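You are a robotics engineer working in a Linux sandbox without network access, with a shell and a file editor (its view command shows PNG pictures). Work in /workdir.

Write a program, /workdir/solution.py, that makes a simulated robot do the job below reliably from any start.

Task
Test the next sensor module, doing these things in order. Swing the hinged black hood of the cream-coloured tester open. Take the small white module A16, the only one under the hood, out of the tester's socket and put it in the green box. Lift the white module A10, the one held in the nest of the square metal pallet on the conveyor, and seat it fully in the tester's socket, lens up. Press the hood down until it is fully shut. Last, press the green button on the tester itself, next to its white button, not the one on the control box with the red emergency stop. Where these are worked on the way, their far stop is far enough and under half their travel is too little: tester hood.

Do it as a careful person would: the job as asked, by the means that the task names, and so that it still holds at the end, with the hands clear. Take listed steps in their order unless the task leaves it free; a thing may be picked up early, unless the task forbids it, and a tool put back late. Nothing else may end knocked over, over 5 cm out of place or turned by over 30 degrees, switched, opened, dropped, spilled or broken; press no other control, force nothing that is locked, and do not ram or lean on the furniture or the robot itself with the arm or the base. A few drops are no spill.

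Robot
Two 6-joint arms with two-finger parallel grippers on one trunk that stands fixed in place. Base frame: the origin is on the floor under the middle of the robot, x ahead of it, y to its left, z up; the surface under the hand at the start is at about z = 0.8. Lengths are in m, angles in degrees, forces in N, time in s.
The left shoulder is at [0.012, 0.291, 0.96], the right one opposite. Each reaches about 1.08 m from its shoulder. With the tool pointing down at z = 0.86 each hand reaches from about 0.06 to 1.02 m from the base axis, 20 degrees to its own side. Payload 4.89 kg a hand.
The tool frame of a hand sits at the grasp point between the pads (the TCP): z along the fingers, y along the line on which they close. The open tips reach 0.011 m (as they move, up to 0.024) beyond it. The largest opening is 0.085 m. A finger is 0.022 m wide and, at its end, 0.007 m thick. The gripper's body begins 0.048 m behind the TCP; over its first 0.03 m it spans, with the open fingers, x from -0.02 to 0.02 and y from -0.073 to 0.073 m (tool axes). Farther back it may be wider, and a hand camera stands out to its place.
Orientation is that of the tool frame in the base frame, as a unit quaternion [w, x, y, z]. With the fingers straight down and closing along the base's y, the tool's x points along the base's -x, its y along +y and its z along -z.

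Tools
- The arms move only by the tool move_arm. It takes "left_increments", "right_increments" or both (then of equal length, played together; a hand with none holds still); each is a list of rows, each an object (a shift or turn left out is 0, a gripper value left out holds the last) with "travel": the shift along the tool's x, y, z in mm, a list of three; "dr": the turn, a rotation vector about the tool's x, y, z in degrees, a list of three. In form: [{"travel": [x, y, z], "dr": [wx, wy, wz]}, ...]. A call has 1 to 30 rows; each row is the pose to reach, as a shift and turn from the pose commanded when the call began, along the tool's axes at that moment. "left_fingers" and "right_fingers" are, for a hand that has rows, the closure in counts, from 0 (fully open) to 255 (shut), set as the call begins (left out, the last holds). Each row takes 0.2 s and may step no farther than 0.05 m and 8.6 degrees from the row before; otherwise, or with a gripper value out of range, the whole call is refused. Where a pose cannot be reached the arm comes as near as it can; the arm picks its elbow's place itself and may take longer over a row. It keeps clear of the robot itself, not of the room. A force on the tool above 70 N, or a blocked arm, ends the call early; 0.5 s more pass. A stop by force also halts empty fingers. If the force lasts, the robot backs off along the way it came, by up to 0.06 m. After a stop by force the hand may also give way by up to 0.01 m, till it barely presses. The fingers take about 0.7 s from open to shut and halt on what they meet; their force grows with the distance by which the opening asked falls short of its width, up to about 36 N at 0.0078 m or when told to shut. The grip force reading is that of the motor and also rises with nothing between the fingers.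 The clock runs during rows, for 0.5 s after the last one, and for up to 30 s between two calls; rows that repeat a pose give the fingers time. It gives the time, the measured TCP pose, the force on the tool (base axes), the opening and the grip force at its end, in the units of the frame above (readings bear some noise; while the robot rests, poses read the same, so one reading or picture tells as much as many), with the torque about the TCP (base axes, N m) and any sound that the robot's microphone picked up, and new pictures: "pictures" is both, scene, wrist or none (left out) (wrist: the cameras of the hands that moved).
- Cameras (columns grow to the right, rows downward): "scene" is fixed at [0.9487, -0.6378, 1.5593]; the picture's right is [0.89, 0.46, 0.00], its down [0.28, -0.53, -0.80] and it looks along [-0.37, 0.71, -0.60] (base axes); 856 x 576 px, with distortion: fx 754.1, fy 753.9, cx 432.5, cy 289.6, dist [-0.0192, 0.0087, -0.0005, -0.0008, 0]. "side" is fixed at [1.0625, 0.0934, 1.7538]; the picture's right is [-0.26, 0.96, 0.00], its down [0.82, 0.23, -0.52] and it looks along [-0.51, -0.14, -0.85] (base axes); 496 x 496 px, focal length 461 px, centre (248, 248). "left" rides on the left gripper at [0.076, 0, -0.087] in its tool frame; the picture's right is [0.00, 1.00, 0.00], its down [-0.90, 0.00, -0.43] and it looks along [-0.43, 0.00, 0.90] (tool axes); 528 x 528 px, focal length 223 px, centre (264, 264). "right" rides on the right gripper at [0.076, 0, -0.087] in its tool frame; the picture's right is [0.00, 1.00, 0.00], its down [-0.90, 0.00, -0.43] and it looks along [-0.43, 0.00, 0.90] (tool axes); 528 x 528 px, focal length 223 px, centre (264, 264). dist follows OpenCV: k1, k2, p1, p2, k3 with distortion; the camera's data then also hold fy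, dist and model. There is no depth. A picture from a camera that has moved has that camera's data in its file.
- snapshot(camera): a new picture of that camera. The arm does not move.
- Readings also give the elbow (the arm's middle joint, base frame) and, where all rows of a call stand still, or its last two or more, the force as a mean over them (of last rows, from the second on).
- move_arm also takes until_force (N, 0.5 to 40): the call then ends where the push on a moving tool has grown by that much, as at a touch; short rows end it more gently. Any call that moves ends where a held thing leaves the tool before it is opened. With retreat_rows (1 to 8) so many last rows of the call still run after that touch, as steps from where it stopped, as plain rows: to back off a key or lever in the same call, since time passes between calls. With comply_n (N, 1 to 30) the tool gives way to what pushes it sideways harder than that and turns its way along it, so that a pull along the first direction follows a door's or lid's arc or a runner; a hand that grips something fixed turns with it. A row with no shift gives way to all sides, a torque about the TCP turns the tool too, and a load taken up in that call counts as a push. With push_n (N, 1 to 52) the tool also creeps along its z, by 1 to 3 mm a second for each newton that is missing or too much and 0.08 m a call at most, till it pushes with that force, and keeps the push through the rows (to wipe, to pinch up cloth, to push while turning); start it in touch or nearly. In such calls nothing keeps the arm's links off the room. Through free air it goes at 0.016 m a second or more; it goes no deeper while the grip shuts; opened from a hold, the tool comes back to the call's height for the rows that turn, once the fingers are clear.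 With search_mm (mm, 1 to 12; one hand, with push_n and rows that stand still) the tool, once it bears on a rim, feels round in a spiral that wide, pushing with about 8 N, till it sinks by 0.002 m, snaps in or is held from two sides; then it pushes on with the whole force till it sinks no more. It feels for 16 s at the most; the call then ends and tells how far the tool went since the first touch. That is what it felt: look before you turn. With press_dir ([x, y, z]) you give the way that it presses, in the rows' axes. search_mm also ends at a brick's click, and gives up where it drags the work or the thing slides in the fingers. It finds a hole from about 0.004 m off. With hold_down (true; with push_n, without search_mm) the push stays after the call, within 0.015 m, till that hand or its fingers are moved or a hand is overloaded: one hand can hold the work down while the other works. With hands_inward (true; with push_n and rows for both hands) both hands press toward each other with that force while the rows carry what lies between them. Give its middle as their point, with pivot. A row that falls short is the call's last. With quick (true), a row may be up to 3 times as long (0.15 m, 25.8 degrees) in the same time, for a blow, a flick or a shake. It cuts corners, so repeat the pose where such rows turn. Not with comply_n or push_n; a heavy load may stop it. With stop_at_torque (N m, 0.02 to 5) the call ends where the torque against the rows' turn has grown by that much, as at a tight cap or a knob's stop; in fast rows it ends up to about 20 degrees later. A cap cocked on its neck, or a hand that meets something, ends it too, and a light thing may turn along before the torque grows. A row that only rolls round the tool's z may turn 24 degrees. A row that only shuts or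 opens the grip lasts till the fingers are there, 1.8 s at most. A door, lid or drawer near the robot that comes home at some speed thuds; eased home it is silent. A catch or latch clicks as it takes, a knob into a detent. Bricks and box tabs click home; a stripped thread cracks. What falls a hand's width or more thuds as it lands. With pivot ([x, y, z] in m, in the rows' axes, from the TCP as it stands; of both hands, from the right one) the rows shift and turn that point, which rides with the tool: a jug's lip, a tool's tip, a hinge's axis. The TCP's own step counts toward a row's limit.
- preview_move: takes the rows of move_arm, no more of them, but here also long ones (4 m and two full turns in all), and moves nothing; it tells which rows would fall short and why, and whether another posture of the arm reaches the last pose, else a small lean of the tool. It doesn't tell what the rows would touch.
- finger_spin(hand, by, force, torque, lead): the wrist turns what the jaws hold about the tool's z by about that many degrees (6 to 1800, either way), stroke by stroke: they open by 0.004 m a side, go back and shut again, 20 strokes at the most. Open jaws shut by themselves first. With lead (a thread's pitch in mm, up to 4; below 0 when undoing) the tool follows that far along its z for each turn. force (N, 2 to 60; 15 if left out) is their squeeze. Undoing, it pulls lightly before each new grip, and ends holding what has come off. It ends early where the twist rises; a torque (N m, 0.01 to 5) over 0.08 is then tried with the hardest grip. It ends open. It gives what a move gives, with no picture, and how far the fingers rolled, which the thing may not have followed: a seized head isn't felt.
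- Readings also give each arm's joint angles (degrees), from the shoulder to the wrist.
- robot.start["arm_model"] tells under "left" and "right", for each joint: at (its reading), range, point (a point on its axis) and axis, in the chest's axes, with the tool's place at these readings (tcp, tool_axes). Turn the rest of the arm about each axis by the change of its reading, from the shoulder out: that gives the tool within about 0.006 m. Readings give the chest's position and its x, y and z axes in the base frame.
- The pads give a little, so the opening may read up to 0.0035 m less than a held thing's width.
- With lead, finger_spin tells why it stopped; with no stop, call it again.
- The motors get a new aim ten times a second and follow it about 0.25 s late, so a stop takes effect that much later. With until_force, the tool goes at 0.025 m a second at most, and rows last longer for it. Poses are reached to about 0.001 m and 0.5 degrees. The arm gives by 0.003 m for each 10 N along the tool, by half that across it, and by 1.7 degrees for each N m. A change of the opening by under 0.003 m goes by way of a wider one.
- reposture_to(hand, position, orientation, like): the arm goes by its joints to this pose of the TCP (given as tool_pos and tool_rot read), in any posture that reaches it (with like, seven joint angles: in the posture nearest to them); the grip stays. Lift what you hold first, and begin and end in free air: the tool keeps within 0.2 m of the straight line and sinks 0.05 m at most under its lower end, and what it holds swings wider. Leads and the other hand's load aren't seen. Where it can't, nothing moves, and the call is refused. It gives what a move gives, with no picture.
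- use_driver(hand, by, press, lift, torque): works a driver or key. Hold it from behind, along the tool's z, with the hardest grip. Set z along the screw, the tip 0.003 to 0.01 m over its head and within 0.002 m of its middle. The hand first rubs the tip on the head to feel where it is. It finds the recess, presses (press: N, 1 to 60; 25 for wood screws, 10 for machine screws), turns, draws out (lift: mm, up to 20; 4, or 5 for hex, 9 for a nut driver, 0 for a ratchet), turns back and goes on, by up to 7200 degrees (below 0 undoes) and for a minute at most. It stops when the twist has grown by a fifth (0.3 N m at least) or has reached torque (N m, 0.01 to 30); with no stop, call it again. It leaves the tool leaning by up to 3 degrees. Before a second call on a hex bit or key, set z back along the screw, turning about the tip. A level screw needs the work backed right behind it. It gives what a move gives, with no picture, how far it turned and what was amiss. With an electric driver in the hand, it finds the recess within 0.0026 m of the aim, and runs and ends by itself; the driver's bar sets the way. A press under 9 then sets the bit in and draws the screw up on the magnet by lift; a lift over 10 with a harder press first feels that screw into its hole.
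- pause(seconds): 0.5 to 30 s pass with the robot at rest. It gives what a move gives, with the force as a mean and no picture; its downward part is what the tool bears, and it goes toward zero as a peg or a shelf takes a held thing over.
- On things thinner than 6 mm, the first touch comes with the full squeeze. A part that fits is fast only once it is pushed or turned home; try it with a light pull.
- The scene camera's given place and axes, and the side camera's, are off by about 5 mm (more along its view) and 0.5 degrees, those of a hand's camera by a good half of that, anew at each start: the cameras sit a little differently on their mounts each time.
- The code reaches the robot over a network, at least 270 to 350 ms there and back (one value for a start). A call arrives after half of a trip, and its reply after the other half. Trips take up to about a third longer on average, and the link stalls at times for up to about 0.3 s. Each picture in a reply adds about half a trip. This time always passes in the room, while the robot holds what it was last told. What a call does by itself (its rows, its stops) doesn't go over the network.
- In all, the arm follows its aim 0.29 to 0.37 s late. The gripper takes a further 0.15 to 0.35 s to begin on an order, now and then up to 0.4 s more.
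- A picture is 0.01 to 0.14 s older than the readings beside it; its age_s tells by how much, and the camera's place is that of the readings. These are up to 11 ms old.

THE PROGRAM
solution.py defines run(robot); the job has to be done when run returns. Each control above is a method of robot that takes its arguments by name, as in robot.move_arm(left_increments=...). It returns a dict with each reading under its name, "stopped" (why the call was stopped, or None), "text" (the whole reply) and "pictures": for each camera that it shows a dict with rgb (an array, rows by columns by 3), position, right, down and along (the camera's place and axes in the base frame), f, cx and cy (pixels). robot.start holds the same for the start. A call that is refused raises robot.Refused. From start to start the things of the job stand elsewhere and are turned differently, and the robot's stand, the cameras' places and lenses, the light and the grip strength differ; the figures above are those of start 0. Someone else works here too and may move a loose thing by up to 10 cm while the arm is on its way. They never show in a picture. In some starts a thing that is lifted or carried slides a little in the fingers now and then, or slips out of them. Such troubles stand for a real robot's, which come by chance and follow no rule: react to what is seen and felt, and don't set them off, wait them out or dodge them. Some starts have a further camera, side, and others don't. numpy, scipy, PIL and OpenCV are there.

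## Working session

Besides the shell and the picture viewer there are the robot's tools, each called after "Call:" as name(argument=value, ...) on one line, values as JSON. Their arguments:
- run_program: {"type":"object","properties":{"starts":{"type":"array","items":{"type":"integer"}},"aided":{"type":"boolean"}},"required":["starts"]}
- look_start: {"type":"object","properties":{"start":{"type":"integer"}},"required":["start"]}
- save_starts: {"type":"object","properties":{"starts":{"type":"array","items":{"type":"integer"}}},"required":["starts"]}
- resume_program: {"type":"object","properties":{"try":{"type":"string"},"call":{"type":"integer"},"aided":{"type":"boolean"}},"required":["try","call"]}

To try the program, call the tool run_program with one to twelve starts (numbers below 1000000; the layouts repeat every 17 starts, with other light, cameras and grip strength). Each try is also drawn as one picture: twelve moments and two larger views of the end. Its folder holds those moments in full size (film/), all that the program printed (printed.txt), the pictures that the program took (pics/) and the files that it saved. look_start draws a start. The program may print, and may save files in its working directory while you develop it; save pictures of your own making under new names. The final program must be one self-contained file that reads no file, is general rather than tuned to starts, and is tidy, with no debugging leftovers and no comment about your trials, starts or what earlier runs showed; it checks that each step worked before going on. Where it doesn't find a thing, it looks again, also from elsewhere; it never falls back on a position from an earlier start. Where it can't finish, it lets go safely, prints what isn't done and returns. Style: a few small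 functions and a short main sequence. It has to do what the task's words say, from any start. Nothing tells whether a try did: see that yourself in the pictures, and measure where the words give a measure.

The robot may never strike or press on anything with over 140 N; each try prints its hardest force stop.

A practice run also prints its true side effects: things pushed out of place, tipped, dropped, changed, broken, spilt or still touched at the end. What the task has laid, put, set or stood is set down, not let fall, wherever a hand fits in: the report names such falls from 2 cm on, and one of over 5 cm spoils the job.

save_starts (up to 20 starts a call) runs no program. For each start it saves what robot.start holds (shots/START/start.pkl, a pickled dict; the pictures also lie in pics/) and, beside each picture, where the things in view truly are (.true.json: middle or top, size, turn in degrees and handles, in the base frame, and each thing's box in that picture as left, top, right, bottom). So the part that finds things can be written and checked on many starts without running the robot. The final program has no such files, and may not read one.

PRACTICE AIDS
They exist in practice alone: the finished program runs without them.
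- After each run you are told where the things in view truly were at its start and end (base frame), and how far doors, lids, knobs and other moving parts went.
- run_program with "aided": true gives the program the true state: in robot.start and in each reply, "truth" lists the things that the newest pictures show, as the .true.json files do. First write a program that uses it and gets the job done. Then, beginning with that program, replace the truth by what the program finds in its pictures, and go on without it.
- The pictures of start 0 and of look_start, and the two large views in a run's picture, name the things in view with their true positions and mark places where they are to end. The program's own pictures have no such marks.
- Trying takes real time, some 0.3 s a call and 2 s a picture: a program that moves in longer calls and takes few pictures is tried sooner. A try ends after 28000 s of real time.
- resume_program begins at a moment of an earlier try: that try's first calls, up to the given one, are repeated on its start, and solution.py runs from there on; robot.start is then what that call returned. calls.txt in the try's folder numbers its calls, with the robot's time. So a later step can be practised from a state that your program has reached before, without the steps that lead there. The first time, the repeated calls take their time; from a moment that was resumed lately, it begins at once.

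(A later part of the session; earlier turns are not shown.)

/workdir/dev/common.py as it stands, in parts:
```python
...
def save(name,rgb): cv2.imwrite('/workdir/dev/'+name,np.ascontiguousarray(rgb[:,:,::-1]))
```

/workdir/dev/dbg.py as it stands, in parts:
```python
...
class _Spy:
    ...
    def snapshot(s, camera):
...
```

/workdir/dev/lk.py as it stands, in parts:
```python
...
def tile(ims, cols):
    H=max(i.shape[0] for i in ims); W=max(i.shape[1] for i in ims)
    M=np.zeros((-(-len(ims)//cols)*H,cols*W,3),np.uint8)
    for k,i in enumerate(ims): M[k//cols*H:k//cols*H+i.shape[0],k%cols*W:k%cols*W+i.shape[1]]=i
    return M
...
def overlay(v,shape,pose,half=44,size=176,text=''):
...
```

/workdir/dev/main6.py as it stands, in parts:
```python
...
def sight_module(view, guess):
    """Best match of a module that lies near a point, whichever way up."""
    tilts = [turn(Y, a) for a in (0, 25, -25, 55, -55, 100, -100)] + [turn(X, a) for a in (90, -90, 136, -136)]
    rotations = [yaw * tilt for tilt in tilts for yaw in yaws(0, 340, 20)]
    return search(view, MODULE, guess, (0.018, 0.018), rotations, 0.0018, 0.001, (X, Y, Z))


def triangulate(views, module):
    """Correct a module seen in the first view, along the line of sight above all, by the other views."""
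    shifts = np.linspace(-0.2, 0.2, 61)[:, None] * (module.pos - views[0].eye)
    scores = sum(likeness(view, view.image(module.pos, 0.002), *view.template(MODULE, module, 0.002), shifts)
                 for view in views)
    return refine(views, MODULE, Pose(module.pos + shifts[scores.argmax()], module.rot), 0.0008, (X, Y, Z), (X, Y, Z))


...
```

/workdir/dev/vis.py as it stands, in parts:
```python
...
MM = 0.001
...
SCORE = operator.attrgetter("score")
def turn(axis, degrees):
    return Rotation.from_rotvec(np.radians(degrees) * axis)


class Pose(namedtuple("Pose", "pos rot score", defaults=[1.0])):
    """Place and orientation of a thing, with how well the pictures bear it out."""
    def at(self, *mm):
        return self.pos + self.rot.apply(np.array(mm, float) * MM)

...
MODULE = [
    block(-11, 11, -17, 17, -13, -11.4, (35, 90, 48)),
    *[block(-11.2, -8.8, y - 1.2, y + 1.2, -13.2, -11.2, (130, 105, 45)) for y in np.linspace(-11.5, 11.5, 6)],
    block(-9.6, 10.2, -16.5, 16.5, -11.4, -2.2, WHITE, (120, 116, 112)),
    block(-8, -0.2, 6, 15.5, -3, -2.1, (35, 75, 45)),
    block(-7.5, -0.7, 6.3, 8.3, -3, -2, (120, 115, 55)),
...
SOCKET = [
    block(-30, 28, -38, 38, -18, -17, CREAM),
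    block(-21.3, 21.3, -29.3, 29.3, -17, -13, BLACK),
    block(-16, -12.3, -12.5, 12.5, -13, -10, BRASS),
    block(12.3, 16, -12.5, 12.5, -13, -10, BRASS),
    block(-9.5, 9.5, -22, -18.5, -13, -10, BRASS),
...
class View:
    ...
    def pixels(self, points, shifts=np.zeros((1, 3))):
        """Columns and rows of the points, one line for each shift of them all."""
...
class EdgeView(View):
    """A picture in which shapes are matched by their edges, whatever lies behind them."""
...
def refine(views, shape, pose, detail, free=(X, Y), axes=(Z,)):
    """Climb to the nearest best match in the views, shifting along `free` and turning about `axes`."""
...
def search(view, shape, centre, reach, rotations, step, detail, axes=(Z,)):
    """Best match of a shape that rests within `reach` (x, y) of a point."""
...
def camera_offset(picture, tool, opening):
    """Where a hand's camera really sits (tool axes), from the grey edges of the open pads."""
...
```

View /tmp/a.png

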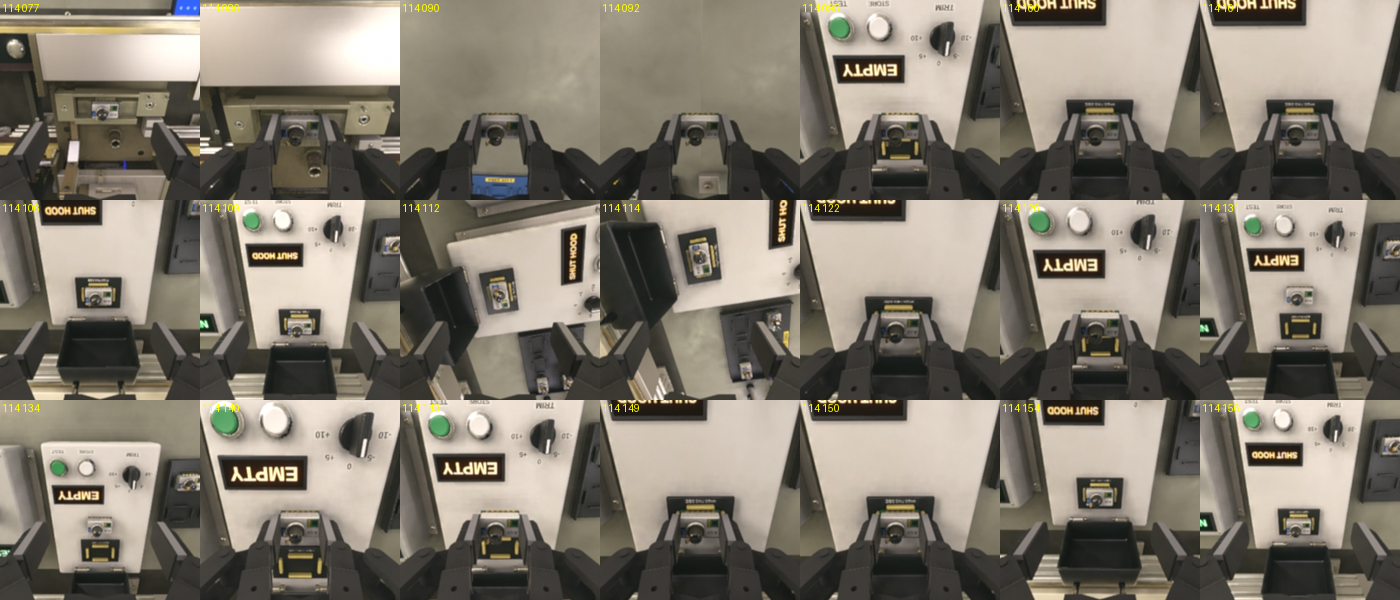

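View /tmp/b.png

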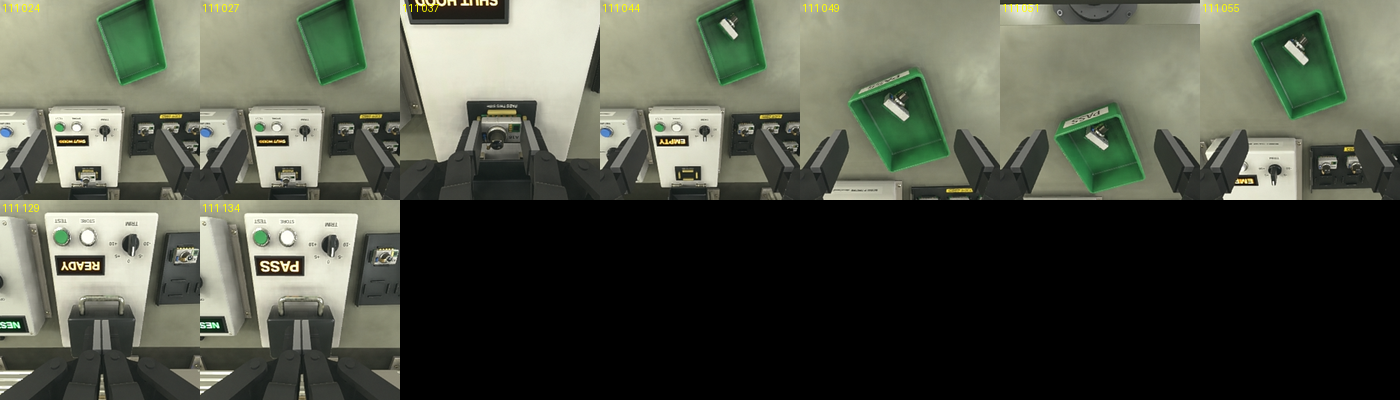

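View /tmp/c.png

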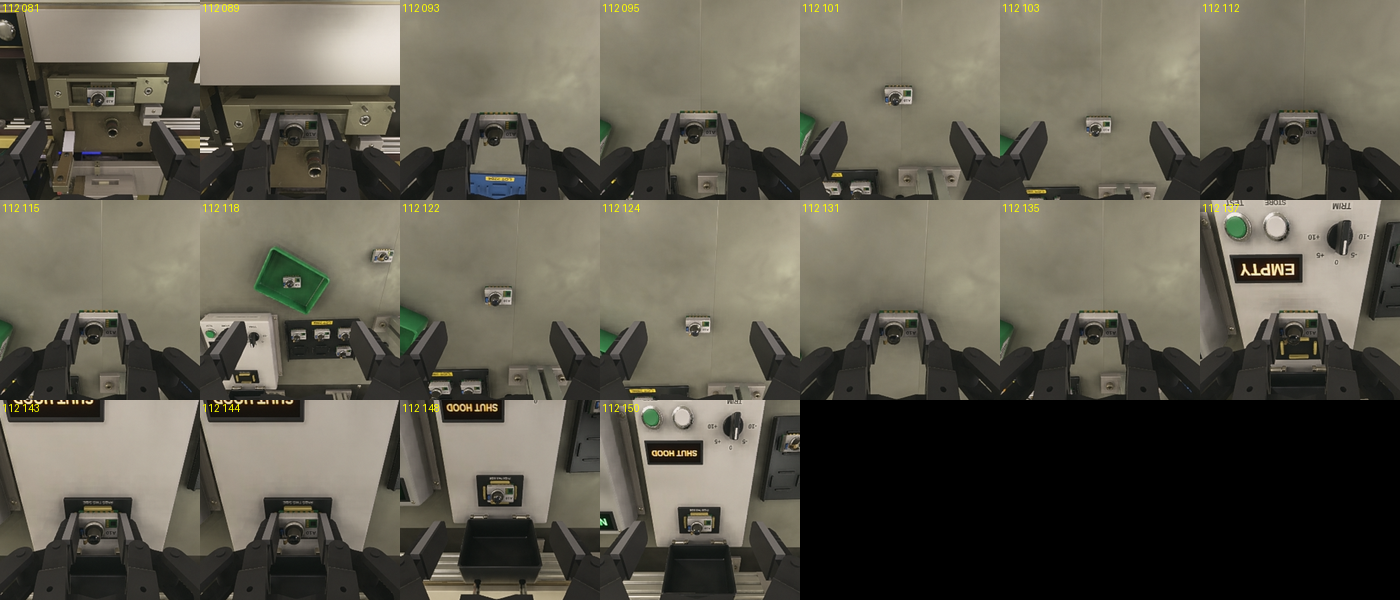

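```bash
cd /workdir; cat dev/t23.py; cat runs/024_start114/pics/105_left.json; ls runs/024_start114/pics | grep left.png | tr '\n' ' '; sed -n 76,100p runs/024_start114/calls.txt | tr '\n' ';'
```

```text
import sys; sys.path.insert(0,'/workdir/dev')
from lk import *
exec(open('main6.py').read().split('# ---------------------------------------------------------------- moving')[0])
np.set_printoptions(suppress=True,precision=4)
run=sys.argv[1]; guess=np.array(eval(sys.argv[2])); vs=[]; found=[]; ims=[]
for n in map(int,sys.argv[3:]):
    v,tool,e=look(run,n,kind=EdgeView); v.last_row=v.pixels(tool.at(11,0,-20)[None])[1].item(); vs.append(v)
print(e['offset'])
for k in range(2,len(vs)+1,2):
    new=[triangulate(p,sight_module(p[0],guess)) for p in itertools.permutations(vs[k-2:k])]
    found+=new
    for m in new: print('pair',m.pos,round(m.yaw),round(m.tilt),round(m.score,2))
    m=max((refine(vs[:k],MODULE,m,0.0008,(X,Y,Z),(X,Y,Z)) for m in found),key=SCORE)
    print('joint',m.pos,round(m.yaw),round(m.tilt),round(m.score,2),[round(float(likeness(v,v.image(m.pos,0.0008),*v.template(MODULE,m,0.0008),np.zeros((1,3)))[0]),2) for v in vs[:k]])
save('a.png',tile([overlay(v,MODULE,m,44,264) for v in vs],3))
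000_left.png 060_left.png 062_left.png 065_left.png 067_left.png 070_left.png 072_left.png 075_left.png 077_left.png 086_left.png 090_left.png 092_left.png 095_left.png 100_left.png 101_left.png 106_left.png 109_left.png 112_left.png 114_left.png 122_left.png 126_left.png 131_left.png 134_left.png 140_left.png 143_left.png 149_left.png 150_left.png 154_left.png 156_left.png 76 180.9 s move_arm;77 183.4 s move_arm;78 183.8 s snapshot;79 184.4 s snapshot;80 186.8 s move_arm;81 188.9 s move_arm;82 191.0 s move_arm;83 191.4 s snapshot;84 194.7 s move_arm;85 195.1 s snapshot;86 207.1 s move_arm;87 207.5 s snapshot;88 210.8 s move_arm;89 211.2 s snapshot;90 221.5 s move_arm;91 224.3 s move_arm;92 225.9 s move_arm;93 228.6 s move_arm;94 230.2 s move_arm;95 232.4 s move_arm;96 232.7 s snapshot;97 234.8 s move_arm;98 236.7 s move_arm;99 237.1 s snapshot;100 240.1 s move_arm;cat: runs/024_start114/pics/105_left.json: No such file or directory
```

```bash
cd /workdir/dev; cat lk.py | head -40; cat ../runs/024_start114/pics/106_left.json
```

```text
import pickle, glob, sys
from vis import *
from common import save
def look(run, n, past=True, kind=View):
    e = pickle.load(open(f'/workdir/runs/{run}/look{n:02d}.pkl','rb'))
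    p = dict(e['pic']); p['rgb'] = cv2.imdecode(np.frombuffer(p['rgb'], np.uint8), 1)
    tool = Pose(e['tool'][0], Rotation.from_quat(e['tool'][1]))
    v = kind(p, tool.rot.apply(e['offset'])); v.rgb = p['rgb']
    if not past: v.last_row = v.pixels(tool.at(11,0,22)[None])[1].item()
    return v, tool, e
def ortho(v, pose, hx, hy, res):
    xs, ys = np.arange(-hx, hx+res/2, res), np.arange(-hy, hy+res/2, res)
    P = np.stack([*np.meshgrid(xs, ys, indexing='ij'), np.zeros((len(xs), len(ys)))], -1).reshape(-1,3)*MM
    u, w = v.pixels(pose.pos + pose.rot.apply(P))
    return cv2.remap(v.rgb, u.reshape(len(xs),-1), w.reshape(len(xs),-1), cv2.INTER_CUBIC)
def tile(ims, cols):
    H=max(i.shape[0] for i in ims); W=max(i.shape[1] for i in ims)
    M=np.zeros((-(-len(ims)//cols)*H,cols*W,3),np.uint8)
    for k,i in enumerate(ims): M[k//cols*H:k//cols*H+i.shape[0],k%cols*W:k%cols*W+i.shape[1]]=i
    return M
I = Rotation.identity()

def overlay(v,shape,pose,half=44,size=176,text=''):
    u,w=[int(a.item()) for a in v.pixels(pose.pos[None])]; sc=size/(2*half)
    big=cv2.copyMakeBorder(v.rgb,200,200,200,200,0)
    im=cv2.resize(big[w+200-half:w+200+half,u+200-half:u+200+half],(size,size),interpolation=cv2.INTER_CUBIC)
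    P,c,m=render(shape,pose,v.eye,v.axes[:2],0.00025)
    e=cv2.Canny(c.astype(np.uint8),60,120)>0
    x,y=v.pixels(P[e]); x=((x[0]+.5-u+half)*sc).astype(int); y=((y[0]+.5-w+half)*sc).astype(int); k=(x>=0)&(x<size)&(y>=0)&(y<size)
    im[y[k],x[k]]=(255,0,0); cv2.putText(im,text,(2,12),0,0.42,(255,255,0)); return im
{"position": [0.5448, -0.0526, 1.0222], "right": [0.0055, 1.0, 0.0023], "down": [0.9013, -0.006, 0.4333], "along": [0.4333, -0.0003, -0.9012], "f": 222.8, "cx": 264.0, "cy": 264.0, "age_s": 0.024}
```

```bash
cd /workdir/dev; cat > t25.py <<'E'
import sys,json; sys.path.insert(0,'/workdir/dev')
from lk import *
from PIL import Image
exec(open('main6.py').read().split('# ---------------------------------------------------------------- moving')[0])
np.set_printoptions(suppress=True,precision=4)
def load(run,n,side='left'):
    b=f'/workdir/runs/{run}/pics/{n:03d}_{side}'; p=json.load(open(b+'.json')); p['rgb']=np.array(Image.open(b+'.png').convert('RGB'))
    C=np.array([p[k] for k in ('right','down','along')]).T
    a=np.arctan2(0.4333,0.9012); M=np.array([[0,1,0],[-np.cos(a),0,-np.sin(a)],[-np.sin(a),0,np.cos(a)]]).T
    R=Rotation.from_matrix(C@M.T); return p,Pose(np.array(p['position'])-R.apply([0.076,0,-0.087]),R)
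def view(run,n,off,kind=EdgeView,clear=-20):
    p,tool=load(run,n); v=kind(p,tool.rot.apply(off)); v.rgb=p['rgb']; v.last_row=v.pixels(tool.at(11,0,clear)[None])[1].item(); return v
if __name__=='__main__':
    run=sys.argv[1]; S=np.array(eval(sys.argv[2])); ns=list(map(int,sys.argv[3:]))
    p,tool=load(run,0); off=camera_offset(p,tool,0.0852); print('offset',off,tool.pos)
    s=search(view(run,ns[0],off,View,0),SOCKET,S+0.013*Z,(0.012,0.012),[turn(Z,0)],0.002,0.0007); print('socket',s.pos,s.score)
    vs=[view(run,n,off) for n in ns[1:]]; found=[]
    for k in range(2,len(vs)+1,2):
        new=[triangulate(p,sight_module(p[0],s.pos)) for p in itertools.permutations(vs[k-2:k])]
        found+=new
        for m in new: print('pair',(m.pos-s.pos)/MM,round(m.yaw),round(m.tilt),round(m.score,2))
        m=max((refine(vs[:k],MODULE,m,0.0008,(X,Y,Z),(X,Y,Z)) for m in found),key=SCORE)
        print('joint',(m.pos-s.pos)/MM,round(m.yaw),round(m.tilt),round(m.score,2))
    save('a.png',tile([overlay(v,MODULE,m,44,264) for v in vs],4))
E
python t25.py 024_start114 "(0.622,-0.055,0.844)" 62 106 109 112 114; python t25.py 024_start114 "(0.622,-0.055,0.844)" 62 154 156; cat common.py | head
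```

```text
offset [-0.0024  0.     -0.0018] [0.4319 0.1935 1.1293]
socket [ 0.6216 -0.0546  0.857 ] 0.91459465
pair [ 0.6678  0.1379 -0.953 ] 0 6 0.49
pair [ 0.5808  0.1162 -0.7917] -1 6 0.49
joint [ 0.5878  0.1379 -0.873 ] 0 6 0.49
pair [ 0.3038 -0.6738 -0.3956] 0 10 0.61
pair [ 0.3452 -0.4122 -1.0336] 0 10 0.61
joint [ 0.3838 -0.2738 -0.8356] 0 9 0.53
offset [-0.0024  0.     -0.0018] [0.4319 0.1935 1.1293]
socket [ 0.6216 -0.0546  0.857 ] 0.91459465
pair [ 1.4521 -0.2491 -1.7818] 0 6 0.51
pair [ 1.1  -0.23 -1.24] 0 6 0.51
joint [ 1.5321 -0.2491 -1.8618] 0 7 0.51
import pickle, json, glob, numpy as np, cv2
def load(i): return pickle.load(open(f'/workdir/shots/{i}/start.pkl','rb'))
def truth(i):
    th={}; mods=[]
    for f in glob.glob(f'/workdir/shots/{i}/pics/*.true.json'):
        for t in json.load(open(f))['things']:
            if t['name']=='sensor module':
                if t['centre'] not in [m['centre'] for m in mods]: mods.append(t)
            else: th[t['name']]=t
    th['mods']=mods
```

```bash
cd /workdir/dev; cat > t26.py <<'E'
from t25 import *
import os
from multiprocessing import Pool
def one(d):
    run=d.split('/')[-1]
    ns=sorted(int(os.path.basename(f)[:3]) for f in glob.glob(d+'/pics/*_left.png'))[1:]
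    p,tool=load(run,0); off=camera_offset(p,tool,0.0852)
    S=load(run,ns[1])[1].pos-0.07*Z
    s=search(view(run,ns[1],off,View,0),SOCKET,S+0.013*Z,(0.012,0.012),[turn(Z,0)],0.002,0.0007)
    k=[n for n in ns if abs(load(run,n)[1].yaw)<5][-2:]
    vs=[view(run,n,off) for n in k]
    m=max((triangulate(p,sight_module(p[0],s.pos)) for p in itertools.permutations(vs)),key=SCORE)
    z=m.rot.apply(Z)
    lv=refine(vs,MODULE,Pose(s.pos,turn(Z,0)),0.0008,(X,Y,Z),(Z,))
    cv=refine(vs,MODULE+SOCKET,Pose(s.pos,turn(Z,0)),0.0008,(X,Y,Z),(X,Y,Z)); z2=cv.rot.apply(Z)
    return f'{run} {np.round((m.pos-s.pos)/MM,1)} lean {np.round(np.degrees(z[:2]),1)} sc {m.score:.2f} | level {np.round((lv.pos-s.pos)/MM,1)} {lv.score:.2f} | both {np.round(np.degrees(z2[:2]),1)} {cv.score:.2f}'
with Pool(2) as P:
    for l in P.map(one,sorted(glob.glob('/workdir/runs/02[34]_*'))): print(l)
E
OMP_NUM_THREADS=1 python t26.py
```

```text
023_start100 [ 2.5  1.  -2.5] lean [4.2 1.4] sc 0.58 | level [ 2.2  0.9 -2.3] 0.59 | both [2.2 2.2] 0.64
023_start101 [-1.9  1.4  2.5] lean [0.4 1.1] sc 0.57 | level [-1.7  1.4  2.1] 0.57 | both [0.2 2.5] 0.66
023_start102 [ 0.6  0.8 -1.3] lean [4.  1.8] sc 0.56 | level [ 0.5  0.8 -1.2] 0.55 | both [1.  1.8] 0.68
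023_start103 [-0.6  1.   0.7] lean [2.8 1.5] sc 0.56 | level [-0.7  1.   0.8] 0.55 | both [0.6 1.5] 0.66
023_start104 [ 0.3  0.5 -0.3] lean [2.1 0.2] sc 0.58 | level [ 0.   0.4 -0.1] 0.57 | both [0.2 1.3] 0.66
023_start105 [ 1.8  0.8 -2.6] lean [2.9 1.3] sc 0.58 | level [ 1.7  0.8 -2.7] 0.58 | both [1.4 2.2] 0.65
023_start106 [-1.2 -0.4  0.9] lean [2.9 2.1] sc 0.55 | level [-1.5 -0.5  1.4] 0.56 | both [ 0.  -0.5] 0.67
023_start107 [-0.5  1.   0.9] lean [2.3 2.3] sc 0.58 | level [-0.4  0.9  0.5] 0.57 | both [-0.1  2.4] 0.67
023_start108 [ 2.   0.3 -1.7] lean [5.1 0.9] sc 0.55 | level [ 1.7  0.3 -1.6] 0.55 | both [2.6 0.7] 0.65
023_start109 [-1.3  0.4  0.8] lean [3.7 0.8] sc 0.56 | level [-1.3  0.3  0.5] 0.55 | both [0.  0.7] 0.68
024_start110 [ 0.2 -1.1 -0.2] lean [ 3.1 -0.1] sc 0.58 | level [-0.1 -1.1  0. ] 0.58 | both [ 1.5 -2.9] 0.66
024_start111 [-1.1  0.3  0.6] lean [2.7 2.3] sc 0.53 | level [-1.1  0.3  0.4] 0.52 | both [0.3 1.3] 0.66
024_start112 [-1.4  0.8  0.2] lean [3.  1.6] sc 0.57 | level [-2.   0.7  0.8] 0.57 | both [-0.8  1.9] 0.66
024_start113 [ 1.3 -0.4 -1.2] lean [4.5 1.4] sc 0.56 | level [ 1.  -0.5 -0.9] 0.56 | both [ 1.1 -1.4] 0.68
024_start114 [ 1.8 -0.2 -2.5] lean [6.1 0. ] sc 0.51 | level [ 1.  -0.2 -1.8] 0.51 | both [ 1.7 -0.7] 0.64
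024_start115 [-0.8 -0.3  1.2] lean [3.8 1. ] sc 0.56 | level [-0.8 -0.3  0.8] 0.55 | both [ 1. -1.] 0.66
024_start116 [-0.4  0.4 -1.1] lean [3.4 2. ] sc 0.56 | level [-0.4  0.4 -1.2] 0.55 | both [-1.   1.1] 0.65
024_start117 [-0.1  0.3 -0.2] lean [1.2 1.4] sc 0.61 | level [-0.1  0.2 -0.3] 0.61 | both [-0.5  1. ] 0.68
024_start118 [ 0.1  0.9 -2. ] lean [3.3 1. ] sc 0.55 | level [-0.9  0.8 -0.7] 0.54 | both [-0.1  2.1] 0.66
024_start119 [-0.2  0.3  0.5] lean [3. 2.] sc 0.58 | level [-0.2  0.3  0.2] 0.58 | both [-0.1  0.7] 0.68
024_start120 [-2.   0.2  1.7] lean [1.8 2.8] sc 0.57 | level [-2.1  0.1  1.7] 0.56 | both [-0.7  0.7] 0.67
024_start121 [ 1.1 -0.8 -0.4] lean [ 4.1 -1. ] sc 0.56 | level [ 0.1 -0.7  0.6] 0.56 | both [ 1.5 -2.2] 0.65
```

```bash
cd /workdir; sed -n 1,200p dev/dbg.py | grep -n "seat\|shows\|truth" | head -20; grep -h -c "" runs/021_start48/log.txt; for f in runs/0*/log.txt; do awk -v f=$f '/> seat/{on=1;s=""} on&&/shows|SHOWS/{s=s" | "$0} /< seat/{on=0; if (s ~ /False/ || $0 ~ /False/) print f, substr(s,1,200), $0} /is_seated False/{print f, $0}' $f; done | cut -c1-300 | head -40
```

```text
10:    return [t for t in reply.get("truth", []) if t["name"] == "sensor module" and not (abs(t["centre"][2] - 0.819) < 0.0015 and t["tilt"] == 0 and abs(t["yaw"] + 90) < 4 and t["centre"][0] > 0.5)]
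12:    return [(t["centre"], t["yaw"]) for t in reply.get("truth", []) if t["name"] == "green pass box"]
55:for _n in ("pick", "put_down", "set_straight", "seat", "swing_hood", "carry_to_tester", "close_on"): _trace(_n)
63:def shows(view, word):
66:    note("shows %.2f" % s); return s > 0.8
72:        e = dict(side=camera, pic={**pic, "rgb": cv2.imencode(".png", pic["rgb"])[1].tobytes()}, truth=reply.get("truth"))
198
```

```bash
cd /workdir; python - <<'E'
import glob,re
n=0
for f in sorted(glob.glob('runs/0*/log.txt')):
    L=open(f).read().split('\n'); on=False
    for i,l in enumerate(L):
        if l.startswith('> seat'): on=True; seg=[]
        if on: seg.append(l)
        if l.startswith('< seat') and on:
            on=False; n+=1
            sh=[x for x in seg if x.startswith('shows')]; looks=[x for x in seg if 'LOOK' in x]
            if len(looks)!=2 or len(sh)!=1:
                print(f,len(looks),sh,l[:30])
                for x in looks: print('     ',x[:200])
print(n)
E
```

```text
runs/013_start28/log.txt 5 ['shows 0.95'] < seat None
        LOOK 49 [([359.2, 33.0, 56.8], [0.262, -0.021, 0.815], -90.0, 90), ([-0.1, 0.0, 11.6], [0.621, -0.056, 0.861], -91.0, 0)] [([0.26, -0.022, 0.817], -171.0)]
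        LOOK 50 [([360.0, 33.3, 59.4], [0.262, -0.021, 0.815], -90.0, 90), ([-0.0, -0.3, 10.8], [0.622, -0.057, 0.862], -91.0, 0)] [([0.26, -0.022, 0.817], -171.0)]
        LOOK 51 [([357.5, 31.7, 57.1], [0.262, -0.021, 0.815], -90.0, 90), ([0.1, 0.4, 10.9], [0.619, -0.055, 0.862], -91.0, 0)] [([0.26, -0.022, 0.817], -171.0)]
        LOOK 52 [([360.3, 29.9, 55.6], [0.262, -0.021, 0.815], -90.0, 90), ([-0.1, -0.3, 11.4], [0.622, -0.054, 0.86], -91.0, 0)] [([0.26, -0.022, 0.817], -171.0)]
        LOOK 53 [([360.3, 29.9, 55.6], [0.262, -0.021, 0.815], -90.0, 90), ([-0.1, -0.3, 11.4], [0.622, -0.054, 0.86], -91.0, 0)] [([0.26, -0.022, 0.817], -171.0)]
runs/014_start37/log.txt 5 [] < seat None
        LOOK 37 [([344.1, 82.8, 55.4], [0.279, 0.078, 0.818], -90.0, 0), ([1.6, -0.1, 11.4], [0.621, -0.007, 0.862], -90.0, 0)] [([0.28, 0.079, 0.817], -143.0)]
        LOOK 38 [([346.5, 82.3, 55.3], [0.279, 0.078, 0.818], -90.0, 0), ([1.0, 0.4, 11.3], [0.624, -0.006, 0.862], -90.0, 0)] [([0.28, 0.079, 0.817], -143.0)]
        LOOK 39 [([342.1, 81.4, 55.3], [0.279, 0.078, 0.818], -90.0, 0), ([1.6, -0.5, 11.3], [0.619, -0.006, 0.862], -90.0, 0)] [([0.28, 0.079, 0.817], -143.0)]
        LOOK 40 [([344.6, 78.7, 55.2], [0.279, 0.078, 0.818], -90.0, 0), ([1.0, -0.5, 11.2], [0.622, -0.004, 0.862], -90.0, 0)] [([0.28, 0.079, 0.817], -143.0)]
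        LOOK 41 [([344.8, 83.7, 55.2], [0.279, 0.078, 0.818], -90.0, 0), ([1.3, -0.2, 11.2], [0.622, -0.008, 0.862], -90.0, 0)] [([0.28, 0.079, 0.817], -143.0)]
runs/014_start37/log.txt 5 [] < seat None
        LOOK 51 [([345.2, 84.0, 52.5], [0.279, 0.078, 0.818], -90.0, 0), ([1.5, 0.2, 12.8], [0.622, -0.007, 0.861], -90.0, 0)] [([0.28, 0.079, 0.817], -143.0)]
        LOOK 52 [([347.3, 82.1, 56.0], [0.279, 0.078, 0.818], -90.0, 0), ([1.0, 0.5, 12.0], [0.625, -0.005, 0.862], -90.0, 0)] [([0.28, 0.079, 0.817], -143.0)]
        LOOK 53 [([342.8, 80.2, 58.2], [0.279, 0.078, 0.818], -90.0, 0), ([1.2, -0.2, 12.8], [0.62, -0.006, 0.861], -91.0, 1)] [([0.28, 0.079, 0.817], -143.0)]
        LOOK 54 [([344.1, 78.7, 54.5], [0.279, 0.078, 0.818], -90.0, 0), ([1.2, 0.0, 12.3], [0.621, -0.004, 0.861], -91.0, 0)] [([0.28, 0.079, 0.817], -143.0)]
        LOOK 55 [([344.3, 85.5, 55.0], [0.279, 0.078, 0.818], -90.0, 0), ([1.0, 0.1, 11.9], [0.622, -0.008, 0.862], -90.0, 0)] [([0.28, 0.079, 0.817], -143.0)]
runs/018_start36/log.txt 5 [] < seat None
        LOOK 56 [([390.1, 65.1, 57.8], [0.235, 0.016, 0.818], -90.0, 0), ([0.3, -0.1, 13.5], [0.624, -0.054, 0.862], -91.0, 0)] [([0.234, 0.016, 0.817], -20.0)]
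        LOOK 57 [([-0.1, -0.1, 13.5], [0.626, -0.055, 0.862], -91.0, 0)] [([0.234, 0.016, 0.817], -20.0)]
        LOOK 58 [([387.8, 67.5, 54.8], [0.235, 0.016, 0.818], -90.0, 0), ([0.1, -0.1, 13.7], [0.622, -0.056, 0.858], -91.0, 1)] [([0.234, 0.016, 0.817], -20.0)]
        LOOK 59 [([389.4, 64.2, 54.4], [0.235, 0.016, 0.818], -90.0, 0), ([0.3, -0.1, 13.5], [0.623, -0.053, 0.862], -91.0, 0)] [([0.234, 0.016, 0.817], -20.0)]
        LOOK 60 [([389.7, 68.4, 57.6], [0.235, 0.016, 0.818], -90.0, 0), ([0.8, 0.2, 13.3], [0.623, -0.057, 0.862], -91.0, 0)] [([0.234, 0.016, 0.817], -20.0)]
runs/018_start36/log.txt 5 [] < seat None
        LOOK 65 [([387.3, 66.0, 55.4], [0.235, 0.016, 0.818], -90.0, 0), ([-0.3, 0.5, 12.0], [0.622, -0.054, 0.86], -91.0, 7)] [([0.234, 0.016, 0.817], -20.0)]
        LOOK 66 [([389.6, 66.7, 58.6], [0.235, 0.016, 0.818], -90.0, 0), ([-0.0, 0.3, 12.2], [0.624, -0.055, 0.863], -91.0, 7)] [([0.234, 0.016, 0.817], -20.0)]
        LOOK 67 [([385.4, 68.6, 55.2], [0.235, 0.016, 0.818], -90.0, 0), ([-0.3, 0.9, 12.5], [0.62, -0.054, 0.863], -91.0, 7)] [([0.234, 0.016, 0.817], -20.0)]
        LOOK 68 [([388.3, 63.0, 59.6], [0.235, 0.016, 0.818], -90.0, 0), ([-0.4, 0.7, 11.8], [0.623, -0.052, 0.864], -91.0, 6)] [([0.234, 0.016, 0.817], -20.0)]
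        LOOK 69 [([387.1, 70.6, 53.1], [0.235, 0.016, 0.818], -90.0, 0), ([-0.4, 0.7, 12.3], [0.622, -0.056, 0.86], -91.0, 7)] [([0.234, 0.016, 0.817], -20.0)]
runs/018_start36/log.txt 5 [] < seat None
        LOOK 74 [([388.1, 65.3, 52.8], [0.235, 0.016, 0.818], -90.0, 0), ([0.2, 1.2, 12.1], [0.622, -0.053, 0.86], -91.0, 7)] [([0.234, 0.016, 0.817], -20.0)]
        LOOK 75 [([390.0, 66.1, 57.2], [0.235, 0.016, 0.818], -90.0, 0), ([0.2, 0.5, 12.6], [0.624, -0.054, 0.863], -91.0, 7)] [([0.234, 0.016, 0.817], -20.0)]
        LOOK 76 [([386.9, 65.9, 56.8], [0.235, 0.016, 0.818], -90.0, 0), ([0.3, 0.8, 12.1], [0.621, -0.054, 0.86], -91.0, 7)] [([0.234, 0.016, 0.817], -20.0)]
        LOOK 77 [([388.9, 64.9, 54.0], [0.235, 0.016, 0.818], -90.0, 0), ([0.1, 0.3, 12.3], [0.623, -0.053, 0.86], -91.0, 7)] [([0.234, 0.016, 0.817], -20.0)]
        LOOK 78 [([388.0, 68.8, 53.1], [0.235, 0.016, 0.818], -90.0, 0), ([-0.0, 0.7, 12.4], [0.622, -0.057, 0.86], -91.0, 7)] [([0.234, 0.016, 0.817], -20.0)]
runs/020_start34/log.txt 8 ['shows 0.40', 'shows 0.95'] < seat True
        LOOK 36 [([279.2, 90.1, 56.8], [0.391, -0.015, 0.818], -90.0, 0), ([0.4, -0.1, 11.5], [0.67, -0.105, 0.862], -90.0, 0)] [([0.39, -0.015, 0.817], -10.0)]
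        LOOK 37 [([279.2, 90.1, 56.8], [0.391, -0.015, 0.818], -90.0, 0), ([0.4, -0.1, 11.5], [0.67, -0.105, 0.862], -90.0, 0)] [([0.39, -0.015, 0.817], -10.0)]
        LOOK 38 [([283.4, 87.5, 55.2], [0.391, -0.015, 0.818], -90.0, 0), ([0.6, -0.1, 11.4], [0.673, -0.105, 0.862], -91.0, 0)] [([0.39, -0.015, 0.817], -10.0)]
        LOOK 39 [([279.4, 86.9, 55.3], [0.391, -0.015, 0.818], -90.0, 0), ([0.6, 0.3, 11.5], [0.669, -0.104, 0.862], -91.0, 0)] [([0.39, -0.015, 0.817], -10.0)]
        LOOK 40 [([280.5, 88.7, 54.6], [0.391, -0.015, 0.818], -90.0, 0), ([0.4, 0.4, 11.9], [0.671, -0.103, 0.862], -90.0, 1)] [([0.39, -0.015, 0.817], -10.0)]
        LOOK 41 [([281.2, 89.1, 55.4], [0.391, -0.015, 0.818], -90.0, 0), ([0.4, 0.5, 11.8], [0.671, -0.106, 0.862], -91.0, 0)] [([0.39, -0.015, 0.817], -10.0)]
        LOOK 42 [([280.9, 87.3, 53.4], [0.391, -0.015, 0.818], -90.0, 0), ([0.1, -0.3, 12.6], [0.671, -0.105, 0.859], -91.0, 0)] [([0.39, -0.015, 0.817], -10.0)]
        LOOK 43 [([280.9, 87.3, 53.4], [0.391, -0.015, 0.818], -90.0, 0), ([0.1, -0.3, 12.6], [0.671, -0.105, 0.859], -91.0, 0)] [([0.39, -0.015, 0.817], -10.0)]
runs/020_start45/log.txt 4 ['shows 0.96'] < seat True
        LOOK 43 [([361.9, 31.4, 56.7], [0.262, -0.022, 0.818], -90.0, 0), ([-0.4, -0.2, 14.1], [0.624, -0.055, 0.862], -90.0, 0)] [([0.26, -0.022, 0.817], -171.0)]
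        LOOK 44 [([364.0, 31.8, 56.8], [0.262, -0.022, 0.818], -90.0, 0), ([-0.3, 0.3, 14.3], [0.626, -0.055, 0.862], -90.0, 0)] [([0.26, -0.022, 0.817], -171.0)]
        LOOK 45 [([359.9, 30.8, 55.1], [0.262, -0.022, 0.818], -90.0, 0), ([-0.2, 0.1, 14.3], [0.622, -0.055, 0.858], -90.0, 0)] [([0.26, -0.022, 0.817], -171.0)]
        LOOK 46 [([359.9, 30.8, 55.1], [0.262, -0.022, 0.818], -90.0, 0), ([-1.2, 0.1, 14.3], [0.623, -0.055, 0.858], -90.0, 0)] [([0.26, -0.022, 0.817], -171.0)]
runs/021_start47/log.txt 3 ['shows 0.97'] < seat True
        LOOK 57 [([240.4, 26.1, 56.4], [0.381, 0.023, 0.818], -90.0, 0), ([0.3, -0.0, 11.9], [0.621, -0.005, 0.862], -91.0, 0)] [([0.378, 0.023, 0.817], 92.0)]
        LOOK 58 [([242.2, 26.5, 53.3], [0.381, 0.023, 0.818], -90.0, 0), ([0.0, 0.4, 12.3], [0.623, -0.005, 0.859], -91.0, 0)] [([0.378, 0.023, 0.817], 92.0)]
        LOOK 59 [([242.2, 26.5, 53.3], [0.381, 0.023, 0.818], -90.0, 0), ([0.0, 0.4, 12.3], [0.623, -0.005, 0.859], -91.0, 0)] [([0.378, 0.023, 0.817], 92.0)]
44
```

```bash
cd /workdir/dev; cat > t27.py <<'E'
from t25 import *
import os,pickle
def pairs():
    out=[]
    for d in sorted(glob.glob('/workdir/runs/02[34]_*')):
        run=d.split('/')[-1]
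        for side in ('left','right'):
            ns=sorted(int(os.path.basename(f)[:3]) for f in glob.glob(d+f'/pics/*_{side}.png'))
            L=[load(run,n,side) for n in ns]; off=camera_offset(*L[0],0.0852)
            for (p,a),(q,b) in zip(L[1:],L[2:]):
                dd=a.rot.inv().apply(b.pos-a.pos)
                if abs(dd[0]-0.045)<0.004 and np.linalg.norm(dd[1:])<0.004 or abs(dd[0]+0.045)<0.004 and np.linalg.norm(dd[1:])<0.004 and abs(a.yaw)>60:
                    vs=[]
                    for pp,t in ((p,a),(q,b)):
                        v=EdgeView(pp,t.rot.apply(off)); v.rgb=pp['rgb']; v.last_row=v.pixels(t.at(11,0,-20)[None])[1].item(); vs.append(v)
                    m=max((triangulate(k,sight_module(k[0],a.pos-0.078*Z)) for k in itertools.permutations(vs)),key=SCORE)
                    out.append((run,side,round(a.yaw),vs,m))
    return out
if __name__=='__main__':
    P=pairs(); pickle.dump(P,open('/tmp/pairs.pkl','wb'))
    for name,sel in (('socket',lambda m:m.pos[2]>0.8535 and m.pos[0]>0.6),('flat',lambda m:not(m.pos[2]>0.8535 and m.pos[0]>0.6))):
        for side in ('left','right'):
            A=np.array([[*np.degrees(m.rot.apply(Z)[:2]),m.pos[2]*1000,m.score] for r,s,y,vs,m in P if s==side and sel(m) and m.tilt<30 and abs(y)<5])
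            if len(A): print(name,side,len(A),'mean',A.mean(0).round(2),'sd',A.std(0).round(2),'max tilt',np.hypot(A[:,0],A[:,1]).max().round(1))
    for r,s,y,vs,m in P:
        if abs(y)>5: print(r,s,y,np.degrees(m.rot.apply(Z)[:2]),m.score)
E
time OMP_NUM_THREADS=2 python t27.py
```

```text
socket left 23 mean [  3.35   1.21 856.8    0.56] sd [1.42 0.94 0.68 0.02] max tilt 6.3
flat left 11 mean [  1.5    1.36 830.43   0.61] sd [ 0.65  0.85 19.82  0.03] max tilt 3.4
flat right 21 mean [  3.28   0.52 816.02   0.6 ] sd [1.38 0.64 0.87 0.03] max tilt 5.4
024_start114 left 80 [9.2114 1.5553] 0.6098633
real	6m23.372s
user	9m14.805s
sys	0m3.270s
```

```bash
cd /workdir; grep -n snapshot runs/024_start113/calls.txt | tail -9 | tr '\n' ';'; cat > dev/guide_test.py <<'E'
import numpy as np, cv2
DX, DY = OFFSET
def run(robot):
    def mod(r): return [(t['centre'], t.get('tilt'), t['yaw']) for t in r.get('truth', []) if t['name']=='sensor module' and t['centre'][2]>0.84]
    robot.move_arm(left_increments=[{"travel":[0,0,-5]},{"travel":[0,0,-10]},{"travel":[-DX,DY,-10]},{"travel":[-DX,DY,-10]}])
    robot.move_arm(left_increments=[{"travel":[0,0,2*i]} for i in range(1,8)], until_force=5)
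    r=robot.snapshot(camera='left'); print('held',mod(r))
    robot.move_arm(left_increments=[{"travel":[0,0,0]}]*4, left_fingers=120)
    robot.move_arm(left_increments=[{"travel":[0,0,-12*i]} for i in range(1,6)]+[{"travel":[0,0,-60]}]*2)
    r=robot.snapshot(camera='left'); print('free',mod(r))
E
sed 's/OFFSET/(3.5,0)/' dev/guide_test.py > solution.py
```

```text
74:74 169.4 s snapshot;76:76 173.2 s snapshot;78:78 178.7 s snapshot;82:82 185.2 s snapshot;83:83 185.8 s snapshot;87:87 192.6 s snapshot;89:89 196.2 s snapshot;105:105 250.7 s snapshot;111:111 264.7 s snapshot;
```

Call:
resume_program(try="024_start113", call=83, aided=true)

```text
start 113: the program ran to its end; ended at 195 s after 6 calls; force stops 0; side effects: none; picture: runs/025_start113/film.png
truly, at the start (base frame, m): tester hood middle [0.618, -0.055, 0.868], turned to -0.0 degrees (shut 0.0, open 105.0); green pass box middle [0.26, -0.022, 0.817], turned -171.0 degrees; sensor module middle [0.839, 0.318, 0.963], turned -90.0 degrees; tester socket top [0.622, -0.055, 0.844], turned -90.0 degrees; test button middle [0.492, -0.105, 0.843], slid to -0.0 (shut 0.0, open 0.003); nest switch middle [0.545, -0.2, 0.861], turned to 0.0 degrees (shut 0.0, open 90.0); emergency stop button middle [0.51, -0.322, 0.881], slid to 0.0 (shut 0.0, open 0.007); return button middle [0.494, -0.202, 0.855], slid to -0.0 (shut 0.0, open 0.003); feed button middle [0.494, -0.255, 0.855], slid to -0.0 (shut 0.0, open 0.003); main switch middle [0.6, -0.322, 0.862], turned to 90.0 degrees (shut 0.0, open 90.0); store button middle [0.492, -0.072, 0.843], slid to -0.0 (shut 0.0, open 0.003); trim dial middle [0.5, -0.018, 0.849], turned to 0.0 degrees (shut -90.0, open 90.0); sensor module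 middle [0.517, 0.181, 0.819], turned -89.0 degrees; sensor module middle [0.518, 0.127, 0.819], turned -89.0 degrees; sensor module middle [0.519, 0.073, 0.819], turned -89.0 degrees; sensor module middle [0.571, 0.183, 0.819], turned -89.0 degrees
truly, at the end (base frame, m): tester hood middle [0.696, -0.055, 0.879], turned to 105.0 degrees (shut 0.0, open 105.0); green pass box middle [0.26, -0.022, 0.817], turned -171.0 degrees; sensor module middle [0.623, -0.055, 0.86], turned -90.0 degrees; tester socket top [0.622, -0.055, 0.844], turned -90.0 degrees; test button middle [0.492, -0.105, 0.843], slid to -0.0 (shut 0.0, open 0.003); trim dial middle [0.5, -0.018, 0.849], turned to 0.0 degrees (shut -90.0, open 90.0); store button middle [0.492, -0.072, 0.843], slid to -0.0 (shut 0.0, open 0.003); emergency stop button middle [0.51, -0.322, 0.881], slid to 0.0 (shut 0.0, open 0.007); nest switch middle [0.545, -0.2, 0.861], turned to 0.0 degrees (shut 0.0, open 90.0); sensor module middle [0.519, 0.073, 0.819], turned -89.0 degrees; feed button middle [0.494, -0.255, 0.855], slid to -0.0 (shut 0.0, open 0.003); main switch middle [0.6, -0.322, 0.862], turned to 90.0 degrees (shut 0.0, open 90.0); return button middle [0.494, -0.202, 0.855], slid to -0.0 (shut 0.0, open 0.003); black module tray middle [0.545, 0.128, 0.807], turned -89.0 degrees; sensor module middle [0.518, 0.127, 0.819], turned -89.0 degrees; sensor module middle [0.571, 0.183, 0.819], turned -89.0 degrees
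truly, parts that move: tester hood turns from 0 (shut) to 105 (open) degrees: -0 at the start, -0 to 105 on the way, 105 at the end; test button slides from 0 (shut) to 3 (open) mm: -0 at the start, -0 to -0 on the way, -0 at the end; nest switch turns from 0 (shut) to 90 (open) degrees: 0 at the start, 0 to 0 on the way, 0 at the end; emergency stop button slides from 0 (shut) to 7 (open) mm: 0 at the start, 0 to 0 on the way, 0 at the end; return button slides from 0 (shut) to 3 (open) mm: -0 at the start, -0 to -0 on the way, -0 at the end; feed button slides from 0 (shut) to 3 (open) mm: -0 at the start, -0 to -0 on the way, -0 at the end; main switch turns from 0 (shut) to 90 (open) degrees: 90 at the start, 90 to 90 on the way, 90 at the end; store button slides from 0 (shut) to 3 (open) mm: -0 at the start, -0 to -0 on the way, -0 at the end
held [([0.626, -0.055, 0.862], 0, -90.0)]
free [([0.623, -0.055, 0.86], 12, -90.0)]
```

```bash
cd /workdir; cp dev/final_v2.py solution.py; ls runs/025_start113/pics; python - <<'E'
import glob
from PIL import Image
fs=sorted(glob.glob('/workdir/runs/025_start113/pics/*_left.png'))[-3:]
im=Image.new('RGB',(400*len(fs),400))
for i,f in enumerate(fs): im.paste(Image.open(f).crop((114,30,414,330)).resize((400,400),Image.LANCZOS),(400*i,0))
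im.save('/tmp/a.png')
E
```

```text
108_left.json
108_left.png
112_left.json
112_left.png
115_left.json
115_left.png
```

View /tmp/a.png

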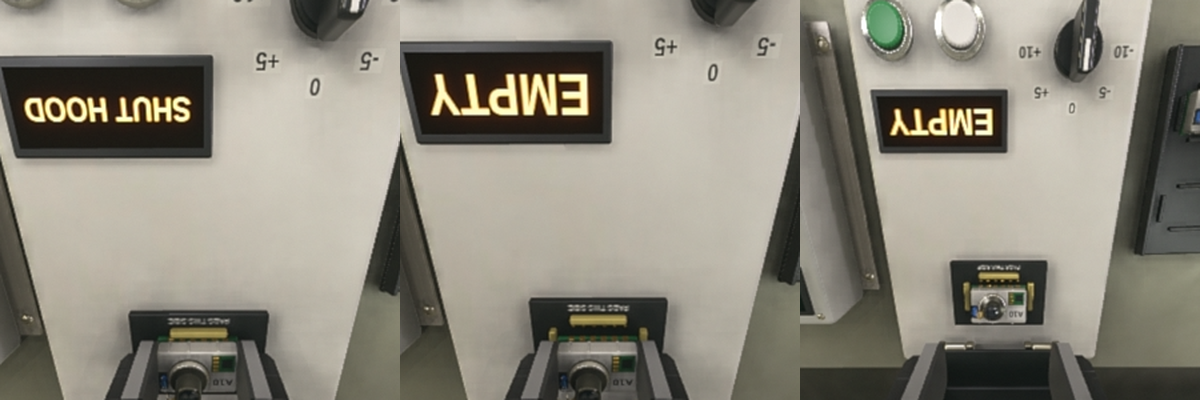

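```bash
cd /workdir; sed 's/OFFSET/(0,3.5)/' dev/guide_test.py > solution.py
```

```text
(no output)
```

Call:
resume_program(try="024_start113", call=83, aided=true)

```text
start 113: the program ran to its end; ended at 195 s after 6 calls; force stops 0; side effects: none; picture: runs/026_start113/film.png
truly, at the start (base frame, m): tester hood middle [0.618, -0.055, 0.868], turned to -0.0 degrees (shut 0.0, open 105.0); green pass box middle [0.26, -0.022, 0.817], turned -171.0 degrees; sensor module middle [0.839, 0.318, 0.963], turned -90.0 degrees; tester socket top [0.622, -0.055, 0.844], turned -90.0 degrees; test button middle [0.492, -0.105, 0.843], slid to -0.0 (shut 0.0, open 0.003); nest switch middle [0.545, -0.2, 0.861], turned to 0.0 degrees (shut 0.0, open 90.0); emergency stop button middle [0.51, -0.322, 0.881], slid to 0.0 (shut 0.0, open 0.007); return button middle [0.494, -0.202, 0.855], slid to -0.0 (shut 0.0, open 0.003); feed button middle [0.494, -0.255, 0.855], slid to -0.0 (shut 0.0, open 0.003); main switch middle [0.6, -0.322, 0.862], turned to 90.0 degrees (shut 0.0, open 90.0); store button middle [0.492, -0.072, 0.843], slid to -0.0 (shut 0.0, open 0.003); trim dial middle [0.5, -0.018, 0.849], turned to 0.0 degrees (shut -90.0, open 90.0); sensor module middle [0.517, 0.181, 0.819], turned -89.0 degrees; sensor module middle [0.518, 0.127, 0.819], turned -89.0 degrees; sensor module middle [0.519, 0.073, 0.819], turned -89.0 degrees; sensor module middle [0.571, 0.183, 0.819], turned -89.0 degrees
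truly, at the end (base frame, m): tester hood middle [0.696, -0.055, 0.879], turned to 105.0 degrees (shut 0.0, open 105.0); green pass box middle [0.26, -0.022, 0.817], turned -171.0 degrees; sensor module middle [0.622, -0.052, 0.86], turned -90.0 degrees; tester socket top [0.622, -0.055, 0.844], turned -90.0 degrees; test button middle [0.492, -0.105, 0.843], slid to -0.0 (shut 0.0, open 0.003); trim dial middle [0.5, -0.018, 0.849], turned to 0.0 degrees (shut -90.0, open 90.0); store button middle [0.492, -0.072, 0.843], slid to -0.0 (shut 0.0, open 0.003); emergency stop button middle [0.51, -0.322, 0.881], slid to 0.0 (shut 0.0, open 0.007); nest switch middle [0.545, -0.2, 0.861], turned to 0.0 degrees (shut 0.0, open 90.0); sensor module middle [0.519, 0.073, 0.819], turned -89.0 degrees; feed button middle [0.494, -0.255, 0.855], slid to -0.0 (shut 0.0, open 0.003); main switch middle [0.6, -0.322, 0.862], turned to 90.0 degrees (shut 0.0, open 90.0); return button middle [0.494, -0.202, 0.855], slid to -0.0 (shut 0.0, open 0.003); black module tray middle [0.545, 0.128, 0.807], turned -89.0 degrees; sensor module middle [0.518, 0.127, 0.819], turned -89.0 degrees; sensor module middle [0.571, 0.183, 0.819], turned -89.0 degrees
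truly, parts that move: tester hood turns from 0 (shut) to 105 (open) degrees: -0 at the start, -0 to 105 on the way, 105 at the end; test button slides from 0 (shut) to 3 (open) mm: -0 at the start, -0 to -0 on the way, -0 at the end; nest switch turns from 0 (shut) to 90 (open) degrees: 0 at the start, 0 to 0 on the way, 0 at the end; emergency stop button slides from 0 (shut) to 7 (open) mm: 0 at the start, 0 to 0 on the way, 0 at the end; return button slides from 0 (shut) to 3 (open) mm: -0 at the start, -0 to -0 on the way, -0 at the end; feed button slides from 0 (shut) to 3 (open) mm: -0 at the start, -0 to -0 on the way, -0 at the end; main switch turns from 0 (shut) to 90 (open) degrees: 90 at the start, 90 to 90 on the way, 90 at the end; store button slides from 0 (shut) to 3 (open) mm: -0 at the start, -0 to -0 on the way, -0 at the end
held [([0.622, -0.052, 0.862], 0, -90.0)]
free [([0.622, -0.052, 0.86], 8, -90.0)]
```

```bash
cd /workdir; cp dev/final_v2.py solution.py; python - <<'E'
import glob
from PIL import Image
fs=sorted(glob.glob('/workdir/runs/026_start113/pics/*_left.png'))[-2:]
im=Image.new('RGB',(400*len(fs),400))
for i,f in enumerate(fs): im.paste(Image.open(f).crop((114,30,414,330)).resize((400,400),Image.LANCZOS),(400*i,0))
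im.save('/tmp/a.png')
E
```

```text
(no output)
```

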